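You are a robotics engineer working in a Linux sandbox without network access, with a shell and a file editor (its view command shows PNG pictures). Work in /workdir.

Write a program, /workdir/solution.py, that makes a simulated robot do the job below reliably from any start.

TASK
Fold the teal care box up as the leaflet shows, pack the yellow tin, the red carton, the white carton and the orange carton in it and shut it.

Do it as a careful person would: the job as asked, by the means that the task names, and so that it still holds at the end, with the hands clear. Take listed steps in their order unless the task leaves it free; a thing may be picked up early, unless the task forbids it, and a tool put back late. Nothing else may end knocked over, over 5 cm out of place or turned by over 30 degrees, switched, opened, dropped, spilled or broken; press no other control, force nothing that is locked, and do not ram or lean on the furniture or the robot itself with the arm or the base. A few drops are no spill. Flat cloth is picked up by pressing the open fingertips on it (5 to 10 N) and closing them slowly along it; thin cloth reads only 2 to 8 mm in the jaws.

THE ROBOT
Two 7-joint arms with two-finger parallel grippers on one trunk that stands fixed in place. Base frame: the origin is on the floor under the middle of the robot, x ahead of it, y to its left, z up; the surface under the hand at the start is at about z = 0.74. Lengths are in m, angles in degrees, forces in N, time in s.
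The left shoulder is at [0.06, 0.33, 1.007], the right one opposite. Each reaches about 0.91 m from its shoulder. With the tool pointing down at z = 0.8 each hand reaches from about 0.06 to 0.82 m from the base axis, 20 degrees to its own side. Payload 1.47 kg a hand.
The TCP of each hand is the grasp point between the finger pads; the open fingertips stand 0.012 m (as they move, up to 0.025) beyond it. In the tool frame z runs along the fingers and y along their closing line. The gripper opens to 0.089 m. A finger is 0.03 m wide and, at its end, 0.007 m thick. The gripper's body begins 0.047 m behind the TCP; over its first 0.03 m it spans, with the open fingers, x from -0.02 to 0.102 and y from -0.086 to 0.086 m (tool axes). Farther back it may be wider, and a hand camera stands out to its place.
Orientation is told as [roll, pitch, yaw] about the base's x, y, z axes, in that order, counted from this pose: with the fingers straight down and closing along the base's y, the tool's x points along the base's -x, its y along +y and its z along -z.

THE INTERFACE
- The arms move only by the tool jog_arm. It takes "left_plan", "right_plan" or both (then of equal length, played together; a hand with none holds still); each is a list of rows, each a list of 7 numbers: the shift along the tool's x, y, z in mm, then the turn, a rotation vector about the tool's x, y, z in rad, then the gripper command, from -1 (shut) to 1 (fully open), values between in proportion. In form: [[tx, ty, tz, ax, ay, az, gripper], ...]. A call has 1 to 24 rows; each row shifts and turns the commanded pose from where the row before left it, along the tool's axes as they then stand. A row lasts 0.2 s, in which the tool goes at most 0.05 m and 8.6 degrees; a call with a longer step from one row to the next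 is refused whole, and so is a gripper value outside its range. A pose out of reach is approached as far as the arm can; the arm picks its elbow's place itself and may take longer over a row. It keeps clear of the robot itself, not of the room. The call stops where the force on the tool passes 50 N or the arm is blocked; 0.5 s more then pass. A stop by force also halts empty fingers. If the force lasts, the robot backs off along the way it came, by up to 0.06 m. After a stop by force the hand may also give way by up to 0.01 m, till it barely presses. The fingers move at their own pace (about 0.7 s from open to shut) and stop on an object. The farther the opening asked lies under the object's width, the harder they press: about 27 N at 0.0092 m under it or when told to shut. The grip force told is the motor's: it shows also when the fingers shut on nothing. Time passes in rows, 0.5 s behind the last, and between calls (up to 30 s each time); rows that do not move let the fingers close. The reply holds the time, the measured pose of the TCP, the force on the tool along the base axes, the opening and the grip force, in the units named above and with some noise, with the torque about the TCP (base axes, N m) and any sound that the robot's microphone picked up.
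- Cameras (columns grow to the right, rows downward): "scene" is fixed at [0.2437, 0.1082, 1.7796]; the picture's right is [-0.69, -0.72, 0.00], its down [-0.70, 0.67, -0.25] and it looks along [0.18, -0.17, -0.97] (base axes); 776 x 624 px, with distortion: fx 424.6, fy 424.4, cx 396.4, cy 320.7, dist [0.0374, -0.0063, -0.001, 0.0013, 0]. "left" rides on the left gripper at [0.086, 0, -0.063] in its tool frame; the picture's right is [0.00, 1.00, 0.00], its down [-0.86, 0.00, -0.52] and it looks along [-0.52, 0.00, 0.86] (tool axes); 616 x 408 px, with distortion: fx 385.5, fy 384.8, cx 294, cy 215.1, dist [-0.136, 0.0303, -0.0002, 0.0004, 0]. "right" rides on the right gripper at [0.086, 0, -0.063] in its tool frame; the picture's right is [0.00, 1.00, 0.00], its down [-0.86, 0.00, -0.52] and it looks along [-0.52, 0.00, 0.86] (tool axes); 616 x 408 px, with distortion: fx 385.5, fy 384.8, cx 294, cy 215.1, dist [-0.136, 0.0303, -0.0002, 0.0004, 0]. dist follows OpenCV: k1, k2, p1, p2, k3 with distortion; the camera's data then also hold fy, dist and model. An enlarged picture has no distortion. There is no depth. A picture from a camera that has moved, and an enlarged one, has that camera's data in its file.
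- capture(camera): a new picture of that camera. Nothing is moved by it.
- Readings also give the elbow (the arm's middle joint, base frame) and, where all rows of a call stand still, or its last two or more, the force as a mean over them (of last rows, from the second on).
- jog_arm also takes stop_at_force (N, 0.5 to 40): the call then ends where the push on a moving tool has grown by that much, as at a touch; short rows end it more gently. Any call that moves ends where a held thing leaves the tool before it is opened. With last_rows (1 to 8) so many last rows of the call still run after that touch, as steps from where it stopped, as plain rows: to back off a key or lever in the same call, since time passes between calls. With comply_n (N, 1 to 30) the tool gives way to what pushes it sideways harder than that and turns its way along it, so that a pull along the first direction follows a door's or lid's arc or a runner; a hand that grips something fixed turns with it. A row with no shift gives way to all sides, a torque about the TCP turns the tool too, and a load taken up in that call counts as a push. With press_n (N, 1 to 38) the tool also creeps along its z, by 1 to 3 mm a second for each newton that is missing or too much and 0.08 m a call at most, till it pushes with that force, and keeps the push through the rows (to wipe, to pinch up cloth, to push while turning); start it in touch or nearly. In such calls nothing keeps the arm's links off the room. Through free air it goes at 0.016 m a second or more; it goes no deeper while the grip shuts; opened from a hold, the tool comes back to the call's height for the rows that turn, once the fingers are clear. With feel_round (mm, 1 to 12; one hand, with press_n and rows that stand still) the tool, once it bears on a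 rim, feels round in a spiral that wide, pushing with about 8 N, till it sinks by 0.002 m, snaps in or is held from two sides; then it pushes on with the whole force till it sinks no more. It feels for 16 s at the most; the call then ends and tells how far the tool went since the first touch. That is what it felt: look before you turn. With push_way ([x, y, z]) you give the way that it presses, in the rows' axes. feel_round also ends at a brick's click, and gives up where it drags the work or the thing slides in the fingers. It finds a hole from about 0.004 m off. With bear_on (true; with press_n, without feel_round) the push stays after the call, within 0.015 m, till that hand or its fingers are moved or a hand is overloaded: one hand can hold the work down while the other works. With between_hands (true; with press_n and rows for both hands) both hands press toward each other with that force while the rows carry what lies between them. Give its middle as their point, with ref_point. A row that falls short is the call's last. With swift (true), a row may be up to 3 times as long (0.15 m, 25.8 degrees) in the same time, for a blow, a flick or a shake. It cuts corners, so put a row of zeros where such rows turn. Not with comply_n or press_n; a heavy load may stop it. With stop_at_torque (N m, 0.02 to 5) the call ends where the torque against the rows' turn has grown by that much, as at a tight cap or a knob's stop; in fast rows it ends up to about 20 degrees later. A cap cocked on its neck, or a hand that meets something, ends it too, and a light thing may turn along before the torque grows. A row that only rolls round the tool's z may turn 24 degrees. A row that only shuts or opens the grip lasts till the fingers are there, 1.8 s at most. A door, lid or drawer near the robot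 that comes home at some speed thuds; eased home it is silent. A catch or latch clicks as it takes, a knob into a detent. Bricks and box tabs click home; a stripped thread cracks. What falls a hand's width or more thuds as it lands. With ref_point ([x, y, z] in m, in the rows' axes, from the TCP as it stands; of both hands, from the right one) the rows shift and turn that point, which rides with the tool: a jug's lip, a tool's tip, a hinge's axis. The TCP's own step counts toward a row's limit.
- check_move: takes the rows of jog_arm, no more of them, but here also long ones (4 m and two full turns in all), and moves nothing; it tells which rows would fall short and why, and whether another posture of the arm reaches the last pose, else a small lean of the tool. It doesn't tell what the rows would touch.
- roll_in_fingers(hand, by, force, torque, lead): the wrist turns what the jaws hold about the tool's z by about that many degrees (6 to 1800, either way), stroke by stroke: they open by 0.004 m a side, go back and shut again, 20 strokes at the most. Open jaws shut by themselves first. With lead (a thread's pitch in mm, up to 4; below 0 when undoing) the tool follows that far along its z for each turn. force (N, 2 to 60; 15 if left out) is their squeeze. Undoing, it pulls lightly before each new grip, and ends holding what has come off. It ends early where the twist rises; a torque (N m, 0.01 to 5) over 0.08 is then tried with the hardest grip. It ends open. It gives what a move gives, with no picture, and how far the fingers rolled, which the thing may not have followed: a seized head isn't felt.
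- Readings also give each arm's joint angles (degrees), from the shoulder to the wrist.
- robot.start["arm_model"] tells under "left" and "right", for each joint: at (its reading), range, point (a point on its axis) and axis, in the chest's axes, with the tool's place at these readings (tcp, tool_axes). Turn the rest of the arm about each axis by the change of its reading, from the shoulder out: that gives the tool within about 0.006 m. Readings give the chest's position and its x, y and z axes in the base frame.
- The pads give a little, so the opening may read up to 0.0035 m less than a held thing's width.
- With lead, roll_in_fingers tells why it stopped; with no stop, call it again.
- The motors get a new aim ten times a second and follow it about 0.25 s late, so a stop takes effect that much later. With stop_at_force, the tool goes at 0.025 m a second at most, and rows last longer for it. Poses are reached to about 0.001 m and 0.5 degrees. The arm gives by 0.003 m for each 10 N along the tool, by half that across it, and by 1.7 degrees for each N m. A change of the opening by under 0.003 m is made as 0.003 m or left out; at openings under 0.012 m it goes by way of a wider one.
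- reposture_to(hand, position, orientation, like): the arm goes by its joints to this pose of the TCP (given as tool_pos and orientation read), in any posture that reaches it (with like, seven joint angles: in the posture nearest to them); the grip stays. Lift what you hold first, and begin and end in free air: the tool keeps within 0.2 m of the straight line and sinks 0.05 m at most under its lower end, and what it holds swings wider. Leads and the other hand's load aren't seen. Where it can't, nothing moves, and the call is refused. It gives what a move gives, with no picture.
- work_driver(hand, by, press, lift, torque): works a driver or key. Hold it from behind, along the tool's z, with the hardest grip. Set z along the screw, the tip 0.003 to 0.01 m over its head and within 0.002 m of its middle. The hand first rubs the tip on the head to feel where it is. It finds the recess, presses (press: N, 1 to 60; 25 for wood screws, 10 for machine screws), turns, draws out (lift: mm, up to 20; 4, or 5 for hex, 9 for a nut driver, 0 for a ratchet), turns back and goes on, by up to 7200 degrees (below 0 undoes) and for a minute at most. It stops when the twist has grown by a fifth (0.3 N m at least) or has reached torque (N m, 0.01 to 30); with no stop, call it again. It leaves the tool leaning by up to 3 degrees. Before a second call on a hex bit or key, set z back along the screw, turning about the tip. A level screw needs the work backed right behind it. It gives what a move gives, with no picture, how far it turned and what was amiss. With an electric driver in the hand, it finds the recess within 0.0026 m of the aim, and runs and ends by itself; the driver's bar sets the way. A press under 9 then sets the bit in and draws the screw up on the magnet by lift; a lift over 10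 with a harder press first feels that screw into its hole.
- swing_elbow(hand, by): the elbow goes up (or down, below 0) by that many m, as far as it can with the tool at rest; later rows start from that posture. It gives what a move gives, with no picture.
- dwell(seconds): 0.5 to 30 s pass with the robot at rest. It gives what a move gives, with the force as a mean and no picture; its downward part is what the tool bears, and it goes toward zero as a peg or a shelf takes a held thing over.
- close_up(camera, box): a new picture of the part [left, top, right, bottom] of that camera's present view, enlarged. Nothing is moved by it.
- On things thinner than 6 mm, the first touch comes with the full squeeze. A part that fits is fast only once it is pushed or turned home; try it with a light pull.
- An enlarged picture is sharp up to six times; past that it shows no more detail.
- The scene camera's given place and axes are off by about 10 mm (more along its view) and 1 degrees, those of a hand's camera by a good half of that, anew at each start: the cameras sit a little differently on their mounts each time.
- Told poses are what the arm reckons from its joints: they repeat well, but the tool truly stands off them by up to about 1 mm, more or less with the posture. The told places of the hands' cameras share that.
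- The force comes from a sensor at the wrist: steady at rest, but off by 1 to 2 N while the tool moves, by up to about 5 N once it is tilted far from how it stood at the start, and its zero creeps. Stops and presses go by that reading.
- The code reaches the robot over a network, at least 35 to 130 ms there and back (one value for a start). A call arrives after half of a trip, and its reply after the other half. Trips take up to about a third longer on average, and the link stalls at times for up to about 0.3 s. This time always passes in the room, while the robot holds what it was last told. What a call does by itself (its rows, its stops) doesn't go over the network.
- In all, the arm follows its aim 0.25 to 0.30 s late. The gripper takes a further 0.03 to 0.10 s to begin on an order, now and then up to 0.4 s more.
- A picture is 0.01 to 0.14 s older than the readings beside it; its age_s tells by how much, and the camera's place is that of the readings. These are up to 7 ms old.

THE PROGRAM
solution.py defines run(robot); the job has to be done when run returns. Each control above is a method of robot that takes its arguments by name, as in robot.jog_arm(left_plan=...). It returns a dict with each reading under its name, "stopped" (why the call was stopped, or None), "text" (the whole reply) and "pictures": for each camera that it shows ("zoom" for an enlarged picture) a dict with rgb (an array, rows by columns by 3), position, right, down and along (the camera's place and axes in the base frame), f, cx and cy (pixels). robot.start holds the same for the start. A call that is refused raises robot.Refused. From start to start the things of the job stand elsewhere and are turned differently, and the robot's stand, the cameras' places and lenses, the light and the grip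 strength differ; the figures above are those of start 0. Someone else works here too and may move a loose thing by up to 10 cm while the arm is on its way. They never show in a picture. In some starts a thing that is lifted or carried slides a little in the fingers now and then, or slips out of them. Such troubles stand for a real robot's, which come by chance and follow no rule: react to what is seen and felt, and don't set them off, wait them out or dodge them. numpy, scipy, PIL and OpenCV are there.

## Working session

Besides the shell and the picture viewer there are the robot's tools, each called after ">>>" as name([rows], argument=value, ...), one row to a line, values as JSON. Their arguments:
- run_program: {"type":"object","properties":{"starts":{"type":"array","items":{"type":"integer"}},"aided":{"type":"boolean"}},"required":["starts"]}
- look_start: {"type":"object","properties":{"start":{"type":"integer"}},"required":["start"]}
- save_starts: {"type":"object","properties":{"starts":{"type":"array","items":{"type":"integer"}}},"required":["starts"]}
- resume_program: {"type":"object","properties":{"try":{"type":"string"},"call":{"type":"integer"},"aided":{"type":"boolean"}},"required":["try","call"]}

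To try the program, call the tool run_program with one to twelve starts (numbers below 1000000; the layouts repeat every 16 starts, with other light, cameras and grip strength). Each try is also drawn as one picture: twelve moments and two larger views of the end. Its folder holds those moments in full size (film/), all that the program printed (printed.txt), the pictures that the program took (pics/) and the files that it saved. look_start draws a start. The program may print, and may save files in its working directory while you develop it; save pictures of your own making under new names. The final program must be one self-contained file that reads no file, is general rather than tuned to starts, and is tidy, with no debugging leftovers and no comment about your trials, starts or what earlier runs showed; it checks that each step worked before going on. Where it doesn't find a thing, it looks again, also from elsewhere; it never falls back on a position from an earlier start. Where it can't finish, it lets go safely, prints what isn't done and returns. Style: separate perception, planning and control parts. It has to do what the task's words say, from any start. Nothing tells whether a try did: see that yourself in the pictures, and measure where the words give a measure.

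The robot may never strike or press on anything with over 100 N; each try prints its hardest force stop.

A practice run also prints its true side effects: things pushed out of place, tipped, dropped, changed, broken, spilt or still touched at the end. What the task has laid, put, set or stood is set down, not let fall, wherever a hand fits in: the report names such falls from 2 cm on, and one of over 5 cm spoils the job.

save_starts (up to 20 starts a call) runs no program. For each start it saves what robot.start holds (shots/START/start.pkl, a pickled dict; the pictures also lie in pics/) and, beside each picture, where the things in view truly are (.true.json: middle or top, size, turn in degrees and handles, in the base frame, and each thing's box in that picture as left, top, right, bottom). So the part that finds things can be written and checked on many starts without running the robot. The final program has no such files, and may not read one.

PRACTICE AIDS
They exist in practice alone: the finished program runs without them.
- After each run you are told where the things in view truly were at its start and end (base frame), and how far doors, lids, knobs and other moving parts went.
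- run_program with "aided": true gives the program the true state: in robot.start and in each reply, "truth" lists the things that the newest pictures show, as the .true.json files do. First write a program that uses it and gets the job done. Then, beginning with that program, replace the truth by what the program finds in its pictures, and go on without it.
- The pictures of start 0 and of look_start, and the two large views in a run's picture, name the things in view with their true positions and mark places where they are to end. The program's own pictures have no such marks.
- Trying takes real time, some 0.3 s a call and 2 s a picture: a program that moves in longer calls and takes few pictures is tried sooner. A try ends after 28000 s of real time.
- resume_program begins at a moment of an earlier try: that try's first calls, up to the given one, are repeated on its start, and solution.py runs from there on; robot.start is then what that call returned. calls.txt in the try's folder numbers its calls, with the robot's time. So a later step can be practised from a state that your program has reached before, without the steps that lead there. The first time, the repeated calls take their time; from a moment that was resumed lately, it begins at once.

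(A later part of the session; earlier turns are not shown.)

```bash
cd /workdir; cat src/a_base.py src/c_control.py
```

```text
"""Fold the care box, pack it and shut it.

Parts: geometry and the box's measures, perception (Eyes), control (Arms), planning (paths in the box's frame)
and the job itself (Job). World lengths are in m; lengths in the box's frame are in mm.
"""
from collections import namedtuple

import cv2
import numpy as np
from scipy.optimize import least_squares
from scipy.spatial.transform import Rotation

HANDS = ("left", "right")
UP = np.array([0.0, 0.0, 1.0])
TOOL_DOWN = np.diag([-1.0, 1.0, -1.0])
FULL_OPEN = 88.7
FINGER_END = 7.0
FINGER_HALF_WIDTH = 16.0


class Trouble(Exception):
    """A step that could not be done."""


def vec(*values):
    return np.array(values, float)


def unit(v):
    v = np.asarray(v, float)
    return v / np.linalg.norm(v)


def sind(angle):
    return np.sin(np.radians(angle))


def cosd(angle):
    return np.cos(np.radians(angle))


def wrap(angle, period=360.0):
    return (angle + period / 2) % period - period / 2


def turn(axis, angle):
    return Rotation.from_rotvec(unit(axis) * np.radians(angle)).as_matrix()


def rotvec(matrix):
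    return Rotation.from_matrix(matrix).as_rotvec()


def tool_axes(along, camera_side):
    """The tool's axes, from the way the fingers point and the side that the hand camera is on."""
    z = unit(along)
    x = unit(camera_side - z * (z @ camera_side))
    return np.column_stack([x, np.cross(z, x), z])


def leaning(towards, angle):
    """The way the fingers point when the hand, tips down, leans by that angle towards a level direction."""
    return -unit(towards) * sind(angle) - UP * cosd(angle)


def fingertip_reach(opening):
    """How far the fingertips stand beyond the TCP at an opening (mm): the fingers swing on links."""
    return np.sqrt(55.0 ** 2 - (opening / 2 - 9.0) ** 2) - 29.7


# A pose of a hand: TCP (m), tool axes, opening (mm), and the force (N) that it is to exert at a point (m).
Pose = namedtuple("Pose", "position axes opening force point", defaults=(None, None))


class BoxFrame:
    """Origin under the middle of the box's floor, y towards the lid, x away from the robot, z up, in mm.

    The box and the robot are both symmetric, so the frame is simply mirrored when the lid lies to the right.
    """

    def __init__(self, centre, yaw, table):
        self.origin = vec(centre[0], centre[1], table)
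        self.yaw = wrap(yaw)
        self.side = 1.0 if abs(self.yaw) < 90 else -1.0
        self.axes = turn(UP, yaw) @ np.diag([self.side, 1.0, 1.0])

    def world(self, point):
        return self.origin + np.asarray(point, float) @ self.axes.T / 1000

    def local(self, point):
        return (np.asarray(point, float) - self.origin) @ self.axes * 1000

    def pose(self, point, along, camera_side, opening, finger=None, force=None):
        """The pose that puts the fingertips' middle at a point, or with `finger` (the side that it is on)
        the lower edge of that finger's pad."""
        axes = tool_axes(self.axes @ along, self.axes @ camera_side)
        at = self.world(point)
        offset = self._tip(axes, opening, finger)
        return Pose(at - offset, axes, opening, None if force is None else self.axes @ force, at)

    def tip(self, pose, finger=None):
        """Where that same point of the fingers is in a given pose."""
        return self.local(pose.position + self._tip(pose.axes, pose.opening, finger))

    def _tip(self, axes, opening, finger):
        across = 0.0 if finger is None else np.sign(axes[:, 1] @ self.axes @ finger) * opening / 2
        return axes @ vec(0, across, fingertip_reach(opening)) / 1000


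# The blank's measures (mm): creases, free edges and the card's half thickness.
HALF_CARD = 1.5
SIDE_CREASE, SIDE_WIDTH = 101.5, 51.0
EAR_CREASE = 78.2
END_CREASE, WALL_HEIGHT = 81.6, 51.0
ROLL_WIDTH, INNER_HEIGHT = 6.7, 49.3
LID_CREASE, LID_LENGTH = 132.6, 153.0
WING_CREASE, WING_WIDTH = 97.0, 43.5
FLAP_CREASE, FLAP_WIDTH = 285.6, 43.5


# ---------------------------------------------------------------------------------------------------------------
# Control
# ---------------------------------------------------------------------------------------------------------------

class Kinematics:
    """One arm's chain: places of its joints, inverse kinematics and how it gives under load."""

    STIFFNESS = vec(1500, 1500, 1000, 1000, 1000, 800, 800)

    def __init__(self, start, hand):
        model = start["arm_model"][hand]
        chest, axes = np.array(start["chest position"]), np.array(start["chest axes"]).T
        self.zero = np.radians(model["at"])
        self.limits = np.radians(model["range"])
        self.points = np.array(model["point"]) @ axes.T + chest
        self.axes = np.array([unit(axes @ a) for a in model["axis"]])
        self.tcp = axes @ np.array(model["tcp"]) + chest
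        self.tool = Rotation.from_matrix(axes @ np.array(model["tool_axes"]).T).as_matrix()
        self.skew = [np.cross(np.eye(3), a) for a in self.axes]

    def forward(self, joints):
        """TCP, tool axes, a point on each joint's axis and the Jacobian."""
        rot, shift, points, axes = np.eye(3), np.zeros(3), [], []
        for angle, point, axis, skew in zip(joints - self.zero, self.points, self.axes, self.skew):
            step = np.eye(3) + np.sin(angle) * skew + (1 - np.cos(angle)) * skew @ skew
            points.append(rot @ point + shift)
            axes.append(rot @ axis)
            shift = shift + rot @ (point - step @ point)
            rot = rot @ step
        tcp, points, axes = rot @ self.tcp + shift, np.array(points), np.array(axes)
        return tcp, rot @ self.tool, points, np.vstack([np.cross(axes, tcp - points).T, axes.T])

    def inverse(self, pose, seed, steps=40):
        """The joint angles for a pose, near the seed, and the distance that is left."""
        joints, weights = np.array(seed, float), vec(1, 1, 1, 0.3, 0.3, 0.3)
        for _ in range(steps):
            tcp, axes, _, jacobian = self.forward(joints)
            error = np.r_[pose.position - tcp, rotvec(pose.axes @ axes.T)] * weights
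            miss = np.linalg.norm(error)
            if miss < 5e-4:
                break
            jacobian = jacobian * weights[:, None]
            joints += jacobian.T @ np.linalg.solve(jacobian @ jacobian.T + 3e-4 * np.eye(6), error * min(1, 0.1 / miss))
            joints = np.clip(joints, *self.limits.T)
        return joints, miss

    def aim(self, pose, joints):
        """What to ask of the springy arm so that it stands in the pose while exerting the pose's force."""
        if pose.force is None:
            return pose
        jacobian = self.forward(self.inverse(pose, joints, 6)[0])[3]
        wrench = np.r_[pose.force, np.cross(pose.point - pose.position, pose.force)]
        give = jacobian @ (jacobian.T @ wrench / self.STIFFNESS)
        return Pose(pose.position + give[:3], Rotation.from_rotvec(give[3:]).as_matrix() @ pose.axes, pose.opening)


class Arms:
    """Moves both hands through poses in the base frame and keeps the newest readings."""

    ROWS_PER_CALL = 24
    HOME_JOINTS = vec(20, 10, 0, 95, 0, 70, 0)

    def __init__(self, robot):
        self.robot = robot
        self.state = dict(robot.start)
        self.chain = {hand: Kinematics(robot.start, hand) for hand in HANDS}
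        self.aims = {hand: self.pose(hand) for hand in HANDS}

    def call(self, name, **arguments):
        reply = getattr(self.robot, name)(**arguments)
        self.state.update(reply)
        return reply

    def pose(self, hand):
        axes = Rotation.from_euler("xyz", self.state[hand + "_orientation"], degrees=True).as_matrix() @ TOOL_DOWN
        return Pose(np.array(self.state[hand + "_tool_pos"]), axes, self.opening(hand))

    def opening(self, hand):
        return float(np.clip(self.state[hand + "_gripper_width"] * 1000, 0, FULL_OPEN))

    def force(self, hand):
        """The force on the tool."""
        return np.array(self.state[hand + "_ft_force"])

    def joints(self, hand):
        return np.radians(self.state[hand + "_joint angles"])

    def reposture(self, hand, pose):
        """Goes to a pose in free air, into the elbow-up posture that leaves the wrist most room to turn."""
        chain = self.chain[hand]
        found = [chain.inverse(pose, np.radians(self.HOME_JOINTS + vec(0, 0, 0, 0, 0, 0, roll)))
                 for roll in (-110, 0, 110)]
        like = min(found, key=lambda f: 1000 * f[1] + np.abs(f[0][[2, 4, 6]]).sum())[0]
        angles = Rotation.from_matrix(pose.axes @ TOOL_DOWN).as_euler("xyz", degrees=True)
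        self.call("reposture_to", hand=hand, position=pose.position.tolist(), orientation=angles.tolist(),
                  like=np.degrees(like).tolist())
        self.aims[hand] = pose._replace(opening=self.aims[hand].opening, force=None)

    def follow(self, paths, step=45.0, rest=0, **options):
        """Plays lists of poses, one list for each hand named, at most `step` mm a row. Tells if it was stopped."""
        plans = self._rows(paths, step / 1000, rest)
        for first in range(0, len(next(iter(plans.values()))), self.ROWS_PER_CALL):
            part = {hand: plan[first:first + self.ROWS_PER_CALL] for hand, plan in plans.items()}
            reply = self.call("jog_arm", **{hand + "_plan": self._relative(hand, poses) for hand, poses in part.items()},
                              **options)
            short = any("out of reach" in key for key in reply)
            if reply["stopped"] or short:
                for hand in part:
                    self.aims[hand] = self.pose(hand)._replace(opening=self.aims[hand].opening)
                if short:
                    raise Trouble("a pose was out of the arm's reach")
                return True
        return False

    def move(self, hand, *poses, **options):
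        return self.follow({hand: poses}, **options)

    def feel(self, hand, pose, force=3.0, step=4.0):
        """Goes slowly towards a pose and tells if the hand touched something on the way."""
        return self.move(hand, pose, step=step, stop_at_force=force)

    def _rows(self, paths, step, rest):
        count = max(len(path) for path in paths.values())
        last = {hand: self.aims[hand] for hand in paths}
        plans = {hand: [] for hand in paths}
        for index in range(count):
            goals = {hand: self.chain[hand].aim(path[min(index, len(path) - 1)], self.joints(hand))
                     for hand, path in paths.items()}
            turns = {hand: rotvec(last[hand].axes.T @ goals[hand].axes) for hand in paths}
            rows = int(np.ceil(max(1e-3, *(np.linalg.norm(goals[h].position - last[h].position) / step for h in paths),
                                   *(np.linalg.norm(t) / np.radians(8.4) for t in turns.values()))))
            for hand, goal in goals.items():
                begin = last[hand]
                plans[hand] += [Pose(begin.position + (goal.position - begin.position) * part,
                                     begin.axes @ Rotation.from_rotvec(turns[hand] * part).as_matrix(), goal.opening)
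                                for part in np.arange(1, rows + 1) / rows]
            last = goals
        return {hand: plan + plan[-1:] * rest for hand, plan in plans.items()}

    def _relative(self, hand, poses):
        rows = []
        for pose in poses:
            last = self.aims[hand]
            rows.append([*(last.axes.T @ (pose.position - last.position) * 1000).tolist(),
                         *rotvec(last.axes.T @ pose.axes).tolist(),
                         float(np.clip(2 * pose.opening / FULL_OPEN - 1, -1, 1))])
            self.aims[hand] = pose
        return rows
```

```bash
cd /workdir; cat src/d_plan.py src/e_job.py dev/harness.py dev/x1.py dev/build.py
```

```text
# ---------------------------------------------------------------------------------------------------------------
# Planning: paths of the fingers in the box's frame
# ---------------------------------------------------------------------------------------------------------------

X, Y = vec(1, 0, 0), vec(0, 1, 0)
CREASE_MOMENT = 170.0   # N mm: what a long crease resists with


class Panel:
    """A flat panel that is folded up and over by the pad of the open gripper's outer finger."""

    LEAN = 3.5   # the other finger stays clear of the card

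    def __init__(self, crease, outwards, width, camera_side):
        self.crease = vec(crease[0], crease[1], HALF_CARD)
        self.out, self.width, self.camera_side = outwards, width, camera_side
        self.along = leaning(outwards, self.LEAN)

    def radial(self, angle):
        return self.out * cosd(angle) + UP * sind(angle)

    def onwards(self, angle):
        return self.radial(angle + 90)

    def pad(self, box, point, force=None):
        return box.pose(point, self.along, self.camera_side, FULL_OPEN, finger=self.out, force=force)

    def outside(self, gap, height):
        """A point beyond the flat panel's free edge."""
        return self.crease + self.out * (self.width + gap) + UP * (height - HALF_CARD)

    def prising(self, box, contact, angle, grip):
        """From a touch on the flat panel's edge: press on that edge, and take it up along its arc by friction."""
        hinge = contact - self.out * self.width
        path = [self.pad(box, contact, -self.out * grip)] * 2
        for a in np.linspace(0, angle, 9)[1:]:
            force = -self.radial(a) * grip + self.onwards(a) * min(1.0, a / 20) * CREASE_MOMENT / self.width
            path.append(self.pad(box, hinge + self.radial(a) * self.width, force))
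        return path

    def under_edge(self, angle, overlap):
        """Where the pad's lower edge is when it reaches that far past the panel's free edge."""
        if angle < 90 - self.LEAN:
            edge = self.crease + self.radial(angle) * self.width - self.onwards(angle) * HALF_CARD
            return edge + self.along * overlap
        return self.crease + self.radial(angle) * (self.width - overlap) - self.onwards(angle) * HALF_CARD

    def folding(self, box, first, last, overlap, grip):
        """Takes the panel along its arc, the pad first on its edge and then on its outer face."""
        path = []
        for a in np.linspace(first, last, int(abs(last - first) / 8) + 2):
            force = (self.onwards(a) * min(1.0, (a - first) / 20) * CREASE_MOMENT / self.width
                     - self.radial(a) * grip * max(0.0, 1 - a / 60))
            path.append(self.pad(box, self.under_edge(a, overlap), force))
        return path

    def angle_at(self, point):
        """The panel's angle when its outer face passes through a point."""
        arm = point - self.crease
        reach, height = arm @ self.out, arm[2]
        return np.degrees(np.arctan2(height, reach) + np.arcsin(HALF_CARD / np.hypot(reach, height)))


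def holding(box, point, own_side, press=None, lift=0.0, lean=30.0):
    """Shut fingers on the card at a point, the hand leaning to its own side to leave room for the other."""
    height = 2 * HALF_CARD + FINGER_END * sind(lean) + lift
    return box.pose(vec(point[0], point[1], height), leaning(own_side, lean), X, 0.0,
                    force=None if press is None else -UP * press)


# ---------------------------------------------------------------------------------------------------------------
# The job
# ---------------------------------------------------------------------------------------------------------------

class Job:
    def __init__(self, robot):
        self.arms = Arms(robot)
        self.box = None

    @property
    def lid_hand(self):
        return "left" if self.box.side > 0 else "right"

    @property
    def front_hand(self):
        return "right" if self.box.side > 0 else "left"

    def own_side(self, hand):
        return Y if hand == self.lid_hand else -Y

    def raised(self, pose, height):
        """The pose, unloaded, with the fingertips at that height (mm) over the table."""
        rise = height - self.box.tip(pose)[2]
        return Pose(pose.position + UP * rise / 1000, pose.axes, pose.opening)

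    def travel(self, hand, pose, height=90.0, **options):
        """Goes up, across and down to a pose."""
        here = self.arms.aims[hand]
        path = [self.raised(here, height)] if self.box.tip(here)[2] < height - 5 else []
        if self.box.tip(pose)[2] < height - 5:
            path.append(self.raised(pose, height))
        return self.arms.move(hand, *path, pose, **options)

    def hold(self, hand, point, press):
        """Holds the card down on the table."""
        side = self.own_side(hand)
        self.travel(hand, holding(self.box, point, side, lift=5))
        if not self.arms.feel(hand, holding(self.box, point, side, lift=-7)):
            raise Trouble("found nothing to hold down")
        touch = self.arms.pose(hand)
        self.arms.move(hand, touch._replace(opening=0.0, force=-UP * press, point=self.box.world(self.box.tip(touch))),
                       step=8)

    def prise(self, hand, panel, angle, grip):
        """Lifts a panel that lies flat on the table far enough for it to keep a bend."""
        box, arms = self.box, self.arms
        self.travel(hand, panel.pad(box, panel.outside(6, 5)))
        if not arms.feel(hand, panel.pad(box, panel.outside(6, -5))):
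            raise Trouble("did not feel the table")
        height = box.tip(arms.pose(hand), panel.out)[2] + 0.2
        rep(self, "table", hand, finger=panel.out)
        if not arms.feel(hand, panel.pad(box, panel.outside(-6, height))):
            return False
        rep(self, "edge", hand, finger=panel.out)
        contact = box.tip(arms.pose(hand), panel.out)
        contact[2] = height
        arms.move(hand, *panel.prising(box, contact, angle, grip))
        rep(self, "prised", hand, finger=panel.out)
        return box.axes.T @ arms.force(hand) @ panel.onwards(angle) < -1.0

# ======== dev harness ========
import pickle as _pk, base64 as _b64, traceback as _tb
np.set_printoptions(precision=1,suppress=True,linewidth=160)
class _Spy:
    def __init__(s,robot,n): s.r=robot; s.start=robot.start; s.Refused=robot.Refused; s.n=n; s.log=[]; s.job=None; s.truth=robot.start.get('truth')
    def __getattr__(s,name):
        f=getattr(s.r,name)
        def g(**k):
            r=f(**k); s.n+=1
            if 'truth' in r: s.truth=r['truth']
            extra=[l for l in r['text'].split('\n') if not l.startswith(('left_','right_','chest','time','left joints','right joints')) and 'times; it' not in l and not l.startswith(('the things','truth'))]
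            extra=[l[:170] for l in extra if l.strip() and 'changed by as much' not in l]
            if extra and name not in('capture','close_up'): print('   !',s.n,extra)
            if s.job and 'left_tool_pos' in r: s.log.append((s.n,name,dict(s.job.arms.aims),{a:b for a,b in r.items() if a not in('pictures','text')}))
            return r
        return g
SHORT={'left side':'ls','right side':'rs','left front ear':'lfe','right front ear':'rfe','left back ear':'lbe','right back ear':'rbe','front wall':'fw','wall top':'wt','inner wall':'iw','back wall':'bw','lid':'lid','lid flap':'flap','left lid wing':'lw','right lid wing':'rw'}
def truth(job): return {t['name'].replace('teal care box ',''):t for t in (job.arms.robot.truth or [])}
def rep(job,tag,*hands,finger=None):
    t=truth(job); b=t.get('teal care box'); s=f"{job.arms.robot.n} {job.arms.state['time']:.0f}s {tag}"
    for h in hands: s+=f" |{h[0]} {job.box.tip(job.arms.pose(h),finger)} F{job.box.axes.T@job.arms.force(h)} w{job.arms.opening(h):.0f}"
    s+=' | '+' '.join(f"{SHORT[n]}={v['now']:.0f}" for n,v in sorted(t.items()) if 'now' in v and abs(v['now'])>1.5)
    if b and getattr(job,'box',None): s+=f" d{job.box.local(b['centre'])[:2].round()} {wrap(b['yaw']-job.box.yaw):.0f}"+(f" tilt{b['tilt']}" if b['tilt'] else '')
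    print(s)
def true_box(job):
    t=truth(job); b=t['teal care box']; pts=[(vec(0,0),b['centre'][:2])]
    for n,p in(('lid',(0,132.6)),('back wall',(0,81.6)),('front wall',(0,-81.6)),('left side',(-101.5,0)),('right side',(101.5,0)),('lid flap',(0,285.6)),('wall top',(0,-132.6))):
        if n in t and abs(t[n]['pivot'][2]-.7415)<.0016: pts.append((vec(*p)/1000,t[n]['pivot'][:2]))
    f=lambda x: np.r_[np.concatenate([x[:2]+turn(UP,x[2])[:2,:2]@p-q for p,q in pts]),wrap(x[2]-b['yaw'])*.001]
    x=least_squares(f,[*b['centre'][:2],b['yaw']]).x
    return BoxFrame(x[:2],x[2],0.74)
def snap(job,point=(0,0,0),half=0.2):
    c=job.scene0; d=job.box.world(point)-c['position']; z=d@c['along']; u=c['cx']+c['f']*(d@c['right'])/z; v=c['cy']+c['f']*(d@c['down'])/z; w=c['f']*half/z
    job.arms.robot.close_up(camera='scene',box=[int(max(0,u-w)),int(max(0,v-w*.8)),int(min(775,u+w)),int(min(623,v+w*.8))])
def checkpoint(job,name):
    r=job.arms.robot; job.arms.robot=None; st=job.arms.state; job.arms.state={k:v for k,v in st.items() if k not in('pictures','text')}
    try: open(f'ck_{name}.pkl','wb').write(_pk.dumps((r.n,_plain(job))))
    except Exception as e: print('ck failed',e)
    job.arms.robot=r; print(f'== ck {name} call {r.n} t {st["time"]}')
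def _plain(o):
    if isinstance(o,tuple) and hasattr(o,'_fields'): return ('@nt',type(o).__name__,[_plain(x) for x in o])
    if isinstance(o,dict): return {k:_plain(v) for k,v in o.items()}
    if isinstance(o,list): return [_plain(v) for v in o]
    if type(o).__name__ in globals() and isinstance(globals()[type(o).__name__],type) and hasattr(o,'__dict__'): return ('@ob',type(o).__name__,{k:_plain(v) for k,v in o.__dict__.items() if not(k=='arms' and type(o).__name__!='Job')})
    return o
def _live(o):
    if isinstance(o,tuple) and len(o)==3 and isinstance(o[0],str) and o[0]=='@nt': return globals()[o[1]](*[_live(x) for x in o[2]])
    if isinstance(o,tuple) and len(o)==3 and isinstance(o[0],str) and o[0]=='@ob':
        x=object.__new__(globals()[o[1]]); x.__dict__.update({k:_live(v) for k,v in o[2].items()}); return x
    if isinstance(o,dict): return {k:_live(v) for k,v in o.items()}
    if isinstance(o,list): return [_live(v) for v in o]
    return o
def run(robot):
    if CK:
        n,j=_pk.loads(_b64.b64decode(CK)); job=_live(j); spy=_Spy(robot,n); job.arms.robot=spy
        if hasattr(job,'eyes'): job.eyes.arms=job.arms
    else:
        spy=_Spy(robot,0); job=Job(spy); job.scene0={k:v for k,v in robot.start['pictures']['scene'].items() if k!='rgb'}
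    spy.job=job
    try: experiment(job)
    except Exception: print(_tb.format_exc()[-900:])
    open('log.pkl','wb').write(_pk.dumps(_plain([list(x) for x in spy.log])))
def experiment(job):
    a=job.arms; job.box=true_box(job); B=job.box; F,L=job.front_hand,job.lid_hand
    for h,sg in(('left',1),('right',-1)): a.reposture(h,Pose(vec(.45,.3*sg,1.02),tool_axes(-UP,vec(0,sg,0)),88.7))
    a.robot.capture(camera='scene')
    # drag
    T=BoxFrame((0.455+0.12,-0.15),0,0.74)
    P=lambda b,z,f=None: b.pose(vec(0,0,z),-UP,-Y,88.7,force=f)
    job.travel(F,P(B,8)); a.feel(F,P(B,-4)); rep(job,'touch',F); z=B.tip(a.pose(F))[2]
    a.move(F,P(B,z,-UP*10)); rep(job,'press',F)
    a.move(F,P(T,z,-UP*10),step=15); job.box=T; rep(job,'drag',F)
    a.move(F,P(T,z+1),P(T,100)); rep(job,'up',F)
    job.box=B=true_box(job); print(B.origin*1000,B.yaw)
    for h,views in((F,[((-20,-60,230),-Y,10),((-20,0,230),X,0),((0,0,200),-X*.7-Y*.7,15),((0,-250,200),-Y,0)]),(L,[((0,150,230),Y,10),((-20,130,230),X,0),((0,130,200),-X*.7+Y*.7,15)])):
        for p,c,l in views:
            a.move(h,B.pose(vec(*p),leaning(-c,l),c,88.7)); a.robot.capture(camera=h)
    job.hold(L,(0,62),25); rep(job,'hold',L)
    checkpoint(job,'held')
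    far=Panel((SIDE_CREASE,-25),X,SIDE_WIDTH,-Y)
    print(job.prise(F,far,42,9)); rep(job,'L',L)
    a.move(F,far.pad(B,far.outside(6,36)),far.pad(B,far.outside(6,4))); rep(job,'off',F,finger=X)
    p=far.folding(B,17,150,12,6)
    a.move(F,*p[:7]); rep(job,'mid',F,finger=X)
    a.move(F,*p[7:]); rep(job,'end',F,finger=X); print(far.angle_at(B.tip(a.pose(F),X)))
    for f in(8,12):
        a.move(F,far.pad(B,far.under_edge(150,12),far.onwards(150)*f)); rep(job,f,F,finger=X); print(far.angle_at(B.tip(a.pose(F),X)))
    a.move(F,*[far.pad(B,far.under_edge(t,12)) for t in(140,120,100,80,60)]); rep(job,'rel',F,L)
    near=Panel((-SIDE_CREASE,-25),-X,SIDE_WIDTH,-Y)
    job.travel(F,near.pad(B,near.outside(6,-10))); rep(job,'near',F,finger=-X)
    p=near.folding(B,0,150,12,6)
    a.move(F,*p[:4]); rep(job,'mid',F,finger=-X)
    a.move(F,*p[4:9]); rep(job,'mid',F,finger=-X)
    a.move(F,*p[9:],near.pad(B,near.under_edge(150,12),near.onwards(150)*12)); rep(job,'end',F,finger=-X); print(near.angle_at(B.tip(a.pose(F),-X)))
    a.move(F,*[near.pad(B,near.under_edge(t,12)) for t in(140,120,100,80,60)]); rep(job,'rel',F,L)
    a.move(F,job.raised(a.aims[F],90))
    checkpoint(job,'sides')
#!/usr/bin/env python3
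# build.py final | build.py experiment.py [run_prefix checkpoint]
import sys,glob,base64,pickle
s=''.join(open(f).read() for f in sorted(glob.glob('/workdir/src/*.py')))
if sys.argv[1]!='final':
    ck=None
    if len(sys.argv)>2:
        f=glob.glob(f'/workdir/runs/{sys.argv[2]}*/**/ck_{sys.argv[3]}.pkl',recursive=True)[0]; b=open(f,'rb').read(); ck=base64.b64encode(b).decode(); print(f,'call',pickle.loads(b)[0])
    s+=open('/workdir/dev/harness.py').read()+f'\nCK={ck!r}\n'+open('/workdir/dev/'+sys.argv[1]).read()
compile(s,'solution.py','exec'); open('/workdir/solution.py','w').write(s)
```

```bash
cd /workdir; ls -R runs/010_start3 | head -60; cat runs/010_start3/printed.txt; ls pics start0 start0/pics; cat dev/mont.py dev/ortho.py dev/outline.py dev/geo.py
```

```text
runs/010_start3:
calls.txt
film
film.png
log.pkl
pics
printed.txt
solution.py

runs/010_start3/film:
00_0s.png
01_6s.png
02_6s.png
03_9s.png
04_15s.png
05_15s.png
06_21s.png
07_21s.png
08_27s.png
09_32s.png
10_32s.png
11_36s.png

runs/010_start3/pics:
000_left.json
000_left.png
000_right.json
000_right.png
000_scene.json
000_scene.png
004_scene.json
004_scene.png
012_right.json
012_right.png
015_right.json
015_right.png
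017_right.json
017_right.png
020_right.json
020_right.png
022_left.json
022_left.png
025_left.json
025_left.png
5 12s touch |r [-0.   0.4  2.5] F[-0.1 -0.2  0.7] w89 |  d[-0.  0.] 0
6 13s press |r [-1.4 -0.   2.6] F[0.3 1.  4.2] w89 |  d[-0.  0.] 0
7 15s drag |r [-1.  -2.5  2.5] F[ 1.6 -1.6  5.7] w89 |  d[ 16. -15.] 1
8 16s up |r [-0.1 -0.6 99.8] F[-0.3 -0.2  0.2] w89 |  d[ 15. -14.] 1
[ 590.4 -164.4  740. ] 1.2121540157998254
   ! 21 ['left hand out of reach, approached as far as the arm can: row 14 (row 14: the arm is stretched; short by 0.002 m and 6.0 degrees)']
Traceback (most recent call last):
  File "solution.py", line 460, in run
    try: experiment(job)
         ~~~~~~~~~~^^^^^
  File "solution.py", line 479, in experiment
    a.move(h,B.pose(vec(*p),leaning(-c,l),c,88.7)); a.robot.capture(camera=h)
    ~~~~~~^^^^^^^^^^^^^^^^^^^^^^^^^^^^^^^^^^^^^^^^
  File "solution.py", line 236, in move
    return self.follow({hand: poses}, **options)
           ~~~~~~~~~~~^^^^^^^^^^^^^^^^^^^^^^^^^^
  File "solution.py", line 231, in follow
    raise Trouble("a pose was out of the arm's reach")
<run_path>.Trouble: a pose was out of the arm's reach

pics:

start0:
pics

start0/pics:
000_left.json
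000_left.png
000_right.json
000_right.png
000_scene.json
000_scene.png
import sys,glob,os
from PIL import Image,ImageDraw
# usage: mont.py run pattern cols width [indices]
run=sorted(glob.glob('/workdir/runs/*'),key=lambda s:int(os.path.basename(s).split('_')[0]))[int(sys.argv[1])] if sys.argv[1].startswith('-') else glob.glob('/workdir/runs/'+sys.argv[1]+'*')[0]
f=sorted(glob.glob(run+'/'+sys.argv[2]))
cols=int(sys.argv[3]);w=int(sys.argv[4])
if len(sys.argv)>5:
    a=sys.argv[5]
    f=f[slice(*[int(x) if x else None for x in a.split(':')])] if ':' in a else [f[int(i)] for i in a.split(',')]
ims=[Image.open(x).convert('RGB') for x in f]
ims=[i.resize((w,int(i.height*w/i.width)),Image.LANCZOS) for i in ims]
h=max(i.height for i in ims);rows=(len(ims)+cols-1)//cols
W=Image.new('RGB',(w*min(cols,len(ims)),h*rows))
for k,i in enumerate(ims):
    ImageDraw.Draw(i).text((3,3),os.path.basename(f[k]),fill=(255,255,0))
    W.paste(i,((k%cols)*w,(k//cols)*h))
W.save('/tmp/a.png');print(run,len(f),W.size)
import pickle,numpy as np,cv2
def proj(c,P):
    d=P-c['position'];z=d@c['along'];x=d@c['right']/z;y=d@c['down']/z
    if 'dist' in c:
        k1,k2,p1,p2,k3=c['dist'];r=x*x+y*y;f=1+k1*r+k2*r*r+k3*r**3
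        x,y=x*f+2*p1*x*y+p2*(r+2*x*x),y*f+p1*(r+2*y*y)+2*p2*x*y
    return c['cx']+c['f']*x,c['cy']+c.get('fy',c['f'])*y
if __name__=='__main__':
    T=[]
    for i in range(16):
        c=pickle.load(open(f'shots/{i}/start.pkl','rb'))['pictures']['scene']
        s=0.0033;X,Y=np.meshgrid(1.15-np.arange(300)*s,0.75-np.arange(455)*s,indexing='ij')
        u,v=proj(c,np.dstack([X,Y,0*X+.74]))
        o=cv2.remap(c['rgb'],u.astype('f4'),v.astype('f4'),cv2.INTER_LINEAR)
        for x in(0.3,0.5,0.7,0.9): cv2.line(o,(0,int((1.15-x)/s)),(455,int((1.15-x)/s)),(255,255,0),1)
        cv2.line(o,(227,0),(227,300),(255,255,0),1);cv2.putText(o,str(i),(5,25),0,0.8,(255,0,0),2)
        T.append(o)
    cv2.imwrite('/tmp/a.png',np.vstack([np.hstack(T[k*4:k*4+4]) for k in range(4)])[...,::-1])
import json,numpy as np,cv2,sys
sys.path.insert(0,'dev');from ortho import proj
P=np.load('dev/true_poses.npy')[3];c_,s_=np.cos(P[2]),np.sin(P[2])
s=0.25;X,Y=np.meshgrid(np.arange(170,-170,-s),np.arange(345,-210,-s),indexing='ij')
out=np.zeros(X.shape+(3,),'u1')
for n in('005','006'):
    c=json.load(open(f'runs/002_start3/pics/{n}_zoom.json'));c={k:np.array(v) for k,v in c.items()}
    im=cv2.imread(f'runs/002_start3/pics/{n}_zoom.png')
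    u,v=proj(c,np.dstack([P[0]+(c_*X-s_*Y)/1e3,P[1]+(s_*X+c_*Y)/1e3,0*X+.743]))
    o=cv2.remap(im,u.astype('f4'),v.astype('f4'),cv2.INTER_CUBIC);m=(u>2)&(v>2)&(u<773)&(v<625);out[m]=o[m]
f=cv2.GaussianBlur(out.astype('f4'),(0,0),1.5);t=(f[...,1]-f[...,2])/(f[...,1]+f[...,2]+1);tb=(f[...,0]-f[...,2])/(f[...,0]+f[...,2]+1)
m=((t>0.17)&(tb>0.13)).astype('u1')
cs,_=cv2.findContours(m,cv2.RETR_CCOMP,cv2.CHAIN_APPROX_NONE)
for c in sorted(cs,key=cv2.contourArea)[::-1][:3]:
    a=cv2.approxPolyDP(c,3.2,True)[:,0]
    print([(round(170-p[1]*s,1),round(345-p[0]*s,1)) for p in a.tolist()])
import json,numpy as np
from scipy.optimize import least_squares
obs=[]
for s in range(16):
    seen={}
    for c in ['scene','left','right']:
        for t in json.load(open(f'shots/{s}/pics/000_{c}.true.json'))['things']: seen[t['name']]=t
    b=seen['teal care box']
    obs.append((s,b,seen))
keys={}
rows=[]
for s,b,seen in obs:
    for n,t in seen.items():
        if n.startswith('teal care box '):
            for f in('centre','pivot'):
                if f in t: rows.append((s,(n[14:],f),t[f][:2]))
            if 'handles' in t: rows.append((s,(n[14:],'h'),t['handles'][0][:2]))
ks=sorted({r[1] for r in rows}); ki={k:i for i,k in enumerate(ks)}
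def res(x):
    P=x[:48].reshape(16,3);Q=x[48:].reshape(-1,2);r=[]
    for s,k,v in rows:
        c,sn=np.cos(P[s,2]),np.sin(P[s,2]);q=Q[ki[k]]
        r+= [P[s,0]+c*q[0]-sn*q[1]-v[0],P[s,1]+sn*q[0]+c*q[1]-v[1]]
    for s,b,_ in obs: r+=[P[s,0]-b['centre'][0],P[s,1]-b['centre'][1],(P[s,2]-np.radians(b['yaw']))*.05]
    r+=[Q[ki[('lid flap','pivot')]][0]*10]
    return np.array(r)
x0=np.r_[np.array([[*b['centre'][:2],np.radians(b['yaw'])] for s,b,_ in obs]).ravel(),np.zeros(2*len(ks))]
r=least_squares(res,x0);print(np.std(r.fun))
for k in ks: print(k,np.round(r.x[48:].reshape(-1,2)[ki[k]]*1000,1),sum(1 for a in rows if a[1]==k))
np.save('dev/true_poses.npy',r.x[:48].reshape(16,3))
for s,b,seen in obs:
    if 'leaflet' in seen: print(seen['leaflet'])
```

View /workdir/start0/pics/000_scene.png

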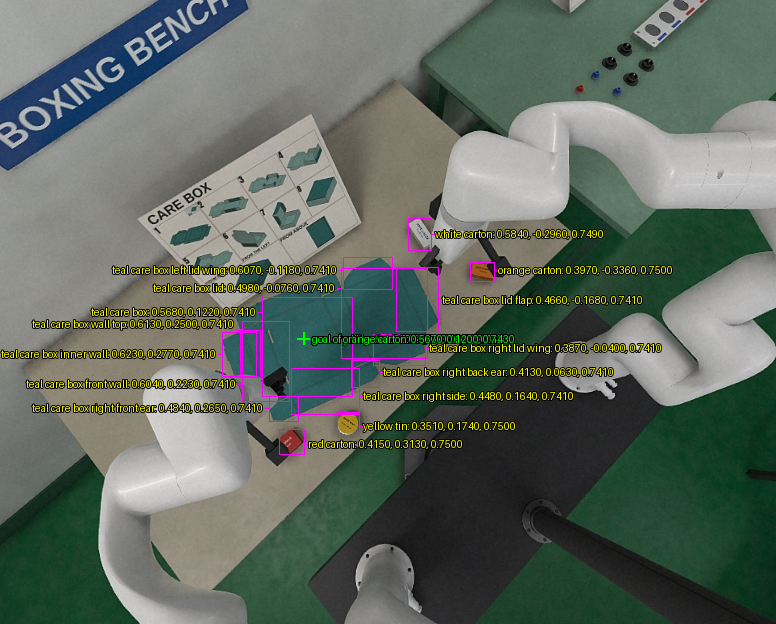

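```bash
cd /workdir; ls runs/002_start3/pics; python3 dev/mont.py 010 'pics/0[012][1-9]_*.png' 3 616; python3 - <<'E'
import json
print(json.dumps(json.load(open('shots/3/pics/000_scene.true.json'))['things'])[:5000])
E
```

```text
000_left.json
000_left.png
000_right.json
000_right.png
000_scene.json
000_scene.png
001_zoom.json
001_zoom.png
002_zoom.json
002_zoom.png
003_zoom.json
003_zoom.png
004_zoom.json
004_zoom.png
005_zoom.json
005_zoom.png
006_zoom.json
006_zoom.png
/workdir/runs/010_start3 6 (1848, 990)
[{"name": "teal care box", "centre": [0.612, -0.19, 0.741], "size": [0.203, 0.163, 0.003], "yaw": 3.0, "tilt": 0, "foot_top_z": [0.74, 0.743], "box": [382, 286, 498, 423]}, {"name": "yellow tin", "centre": [0.72, 0.224, 0.75], "size": [0.052, 0.052, 0.02], "yaw": 55.0, "tilt": 0, "foot_top_z": [0.74, 0.76], "box": [205, 219, 238, 251]}, {"name": "teal care box inside", "top": [0.612, -0.188, 0.743], "size": [0.176, 0.126], "yaw": 3.0}, {"name": "red carton", "centre": [0.524, 0.265, 0.75], "size": [0.07, 0.042, 0.02], "yaw": 102.0, "tilt": 0, "foot_top_z": [0.74, 0.76], "box": [141, 325, 188, 352]}, {"name": "white carton", "centre": [0.505, -0.397, 0.749], "size": [0.08, 0.036, 0.018], "yaw": 117.0, "tilt": 0, "foot_top_z": [0.74, 0.758], "box": [522, 430, 569, 462]}, {"name": "orange carton", "centre": [0.712, -0.453, 0.75], "size": [0.06, 0.034, 0.02], "yaw": 111.0, "tilt": 0, "foot_top_z": [0.74, 0.76], "box": [585, 321, 627, 346]}, {"name": "teal care box left front ear", "centre": [0.49, -0.304, 0.741], "handles": [[0.502, -0.326, 0.741]], "moves": "turns", "axis": [-1.0, -0.05, 0.0], "pivot": [0.488, -0.274, 0.741], "now": -0.0, "shut_open": [90.0, 0.0], "box": [471, 424, 511, 456]}, {"name": "teal care box inner wall", "centre": [0.62, -0.354, 0.741], "handles":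 [[0.621, -0.372, 0.741]], "moves": "turns", "axis": [-1.0, -0.05, 0.0], "pivot": [0.619, -0.329, 0.741], "now": -0.0, "shut_open": [90.0, 0.0], "box": [513, 313, 559, 431]}, {"name": "teal care box wall top", "centre": [0.619, -0.326, 0.741], "moves": "turns", "axis": [-1.0, -0.05, 0.0], "pivot": [0.618, -0.323, 0.741], "now": -0.0, "shut_open": [90.0, 0.0], "box": [509, 312, 531, 427]}, {"name": "teal care box front wall", "centre": [0.617, -0.297, 0.741], "moves": "turns", "axis": [-1.0, -0.05, 0.0], "pivot": [0.616, -0.272, 0.741], "now": -0.0, "shut_open": [90.0, 0.0], "box": [478, 304, 528, 429]}, {"name": "teal care box left lid wing", "centre": [0.485, 0.017, 0.741], "handles": [[0.469, 0.028, 0.741]], "moves": "turns", "axis": [-0.05, 1.0, 0.0], "pivot": [0.505, 0.014, 0.741], "now": 0.0, "shut_open": [90.0, 0.0], "box": [267, 377, 349, 414]}, {"name": "teal care box lid flap", "centre": [0.597, 0.116, 0.741], "handles": [[0.597, 0.13, 0.741]], "moves": "turns", "axis": [1.0, 0.05, 0.0], "pivot": [0.598, 0.095, 0.741], "now": 0.0, "shut_open": [90.0, 0.0], "box": [240, 269, 288, 373]}, {"name": "teal care box left side", "centre": [0.485, -0.196, 0.741], "moves": "turns", "axis": [-0.05, 1.0, 0.0], "pivot": [0.511, -0.195, 0.741], "now": 0.0, "shut_open": [90.0, 0.0], "box": [377, 403, 476, 452]}, {"name": "teal care box lid", "centre": [0.602, 0.019, 0.741], "moves": "turns", "axis": [1.0, 0.05, 0.0], "pivot": [0.606, -0.058, 0.741], "now": 0.0, "shut_open": [90.0, 0.0], "box": [262, 266, 375, 395]}, {"name": "teal care box left back ear", "centre": [0.48, -0.09, 0.741], "handles": [[0.489, -0.067, 0.741]], "moves": "turns", "axis": [1.0, 0.05, 0.0], "pivot": [0.481, -0.118, 0.741], "now": 0.0, "shut_open": [90.0, 0.0], "box": [344, 399, 383, 433]}, {"name": "teal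 care box right front ear", "centre": [0.744, -0.291, 0.741], "handles": [[0.741, -0.314, 0.741]], "moves": "turns", "axis": [-1.0, -0.05, 0.0], "pivot": [0.743, -0.262, 0.741], "now": -0.0, "shut_open": [90.0, 0.0], "box": [496, 277, 535, 309]}]
```

View /tmp/a.png

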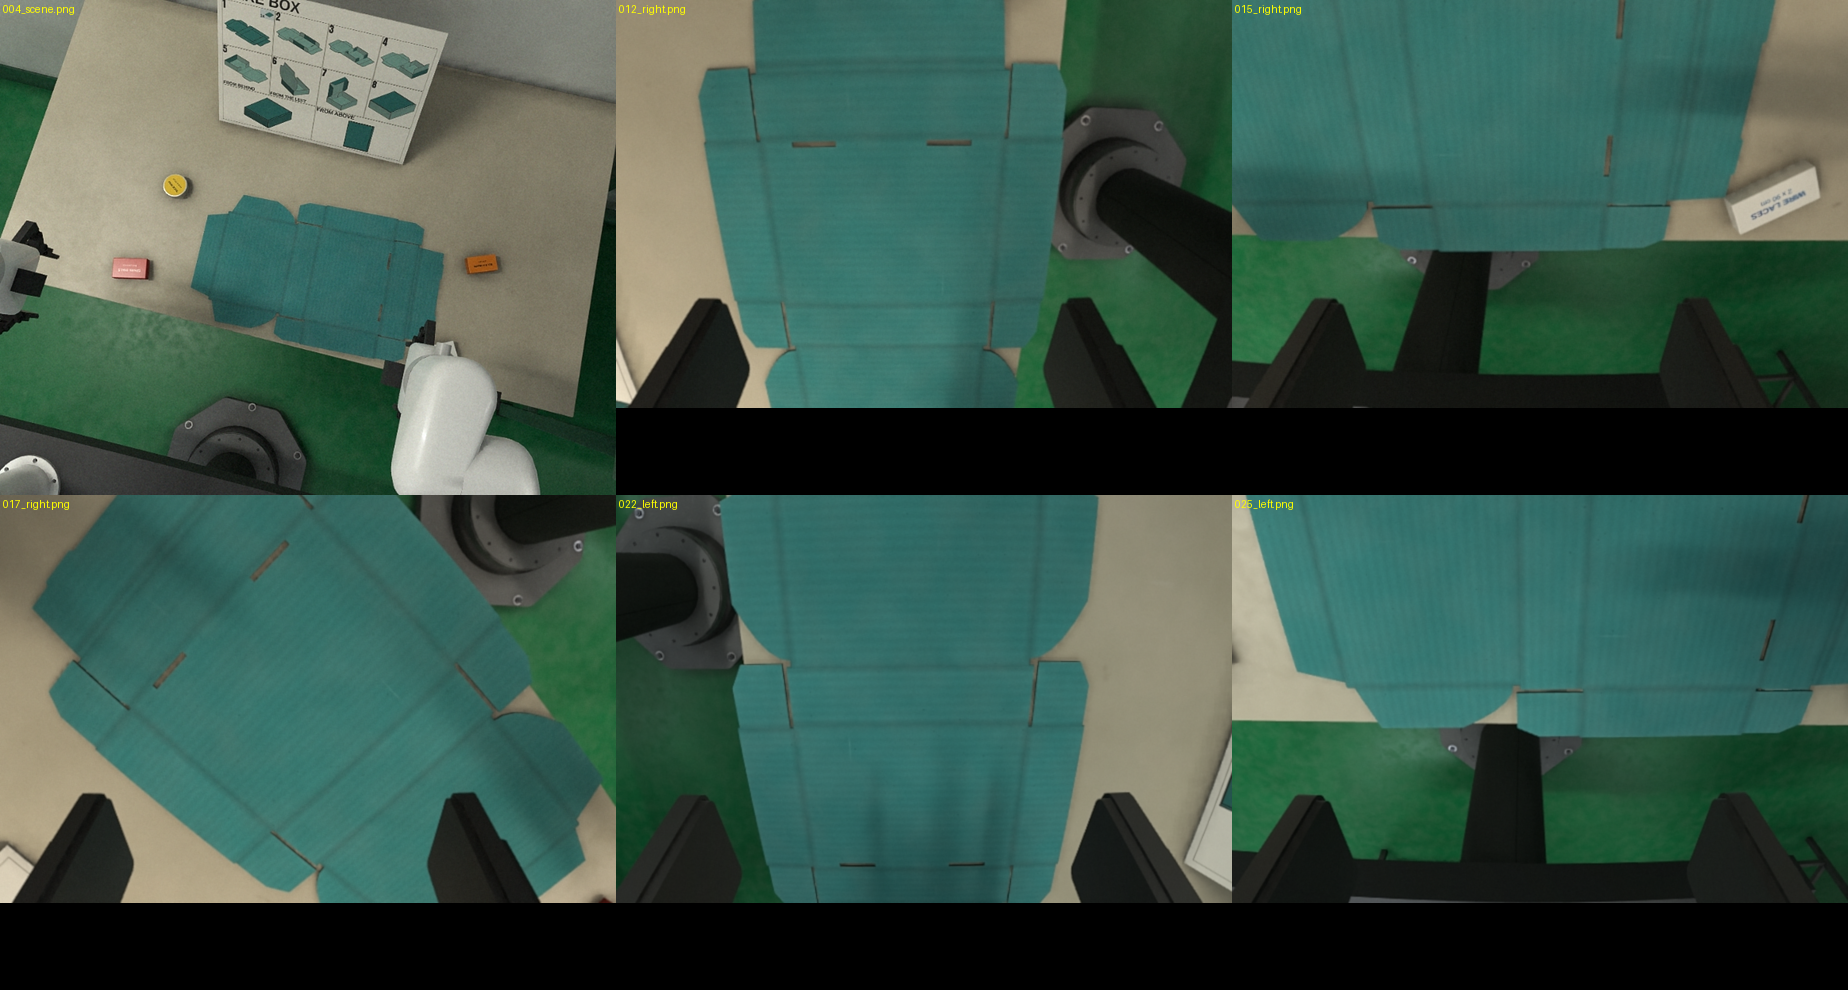

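```bash
cd /workdir; python3 dev/mont.py 002 'pics/00[1-4]_zoom.png' 2 776
```

```text
/workdir/runs/002_start3 4 (1552, 1256)
```

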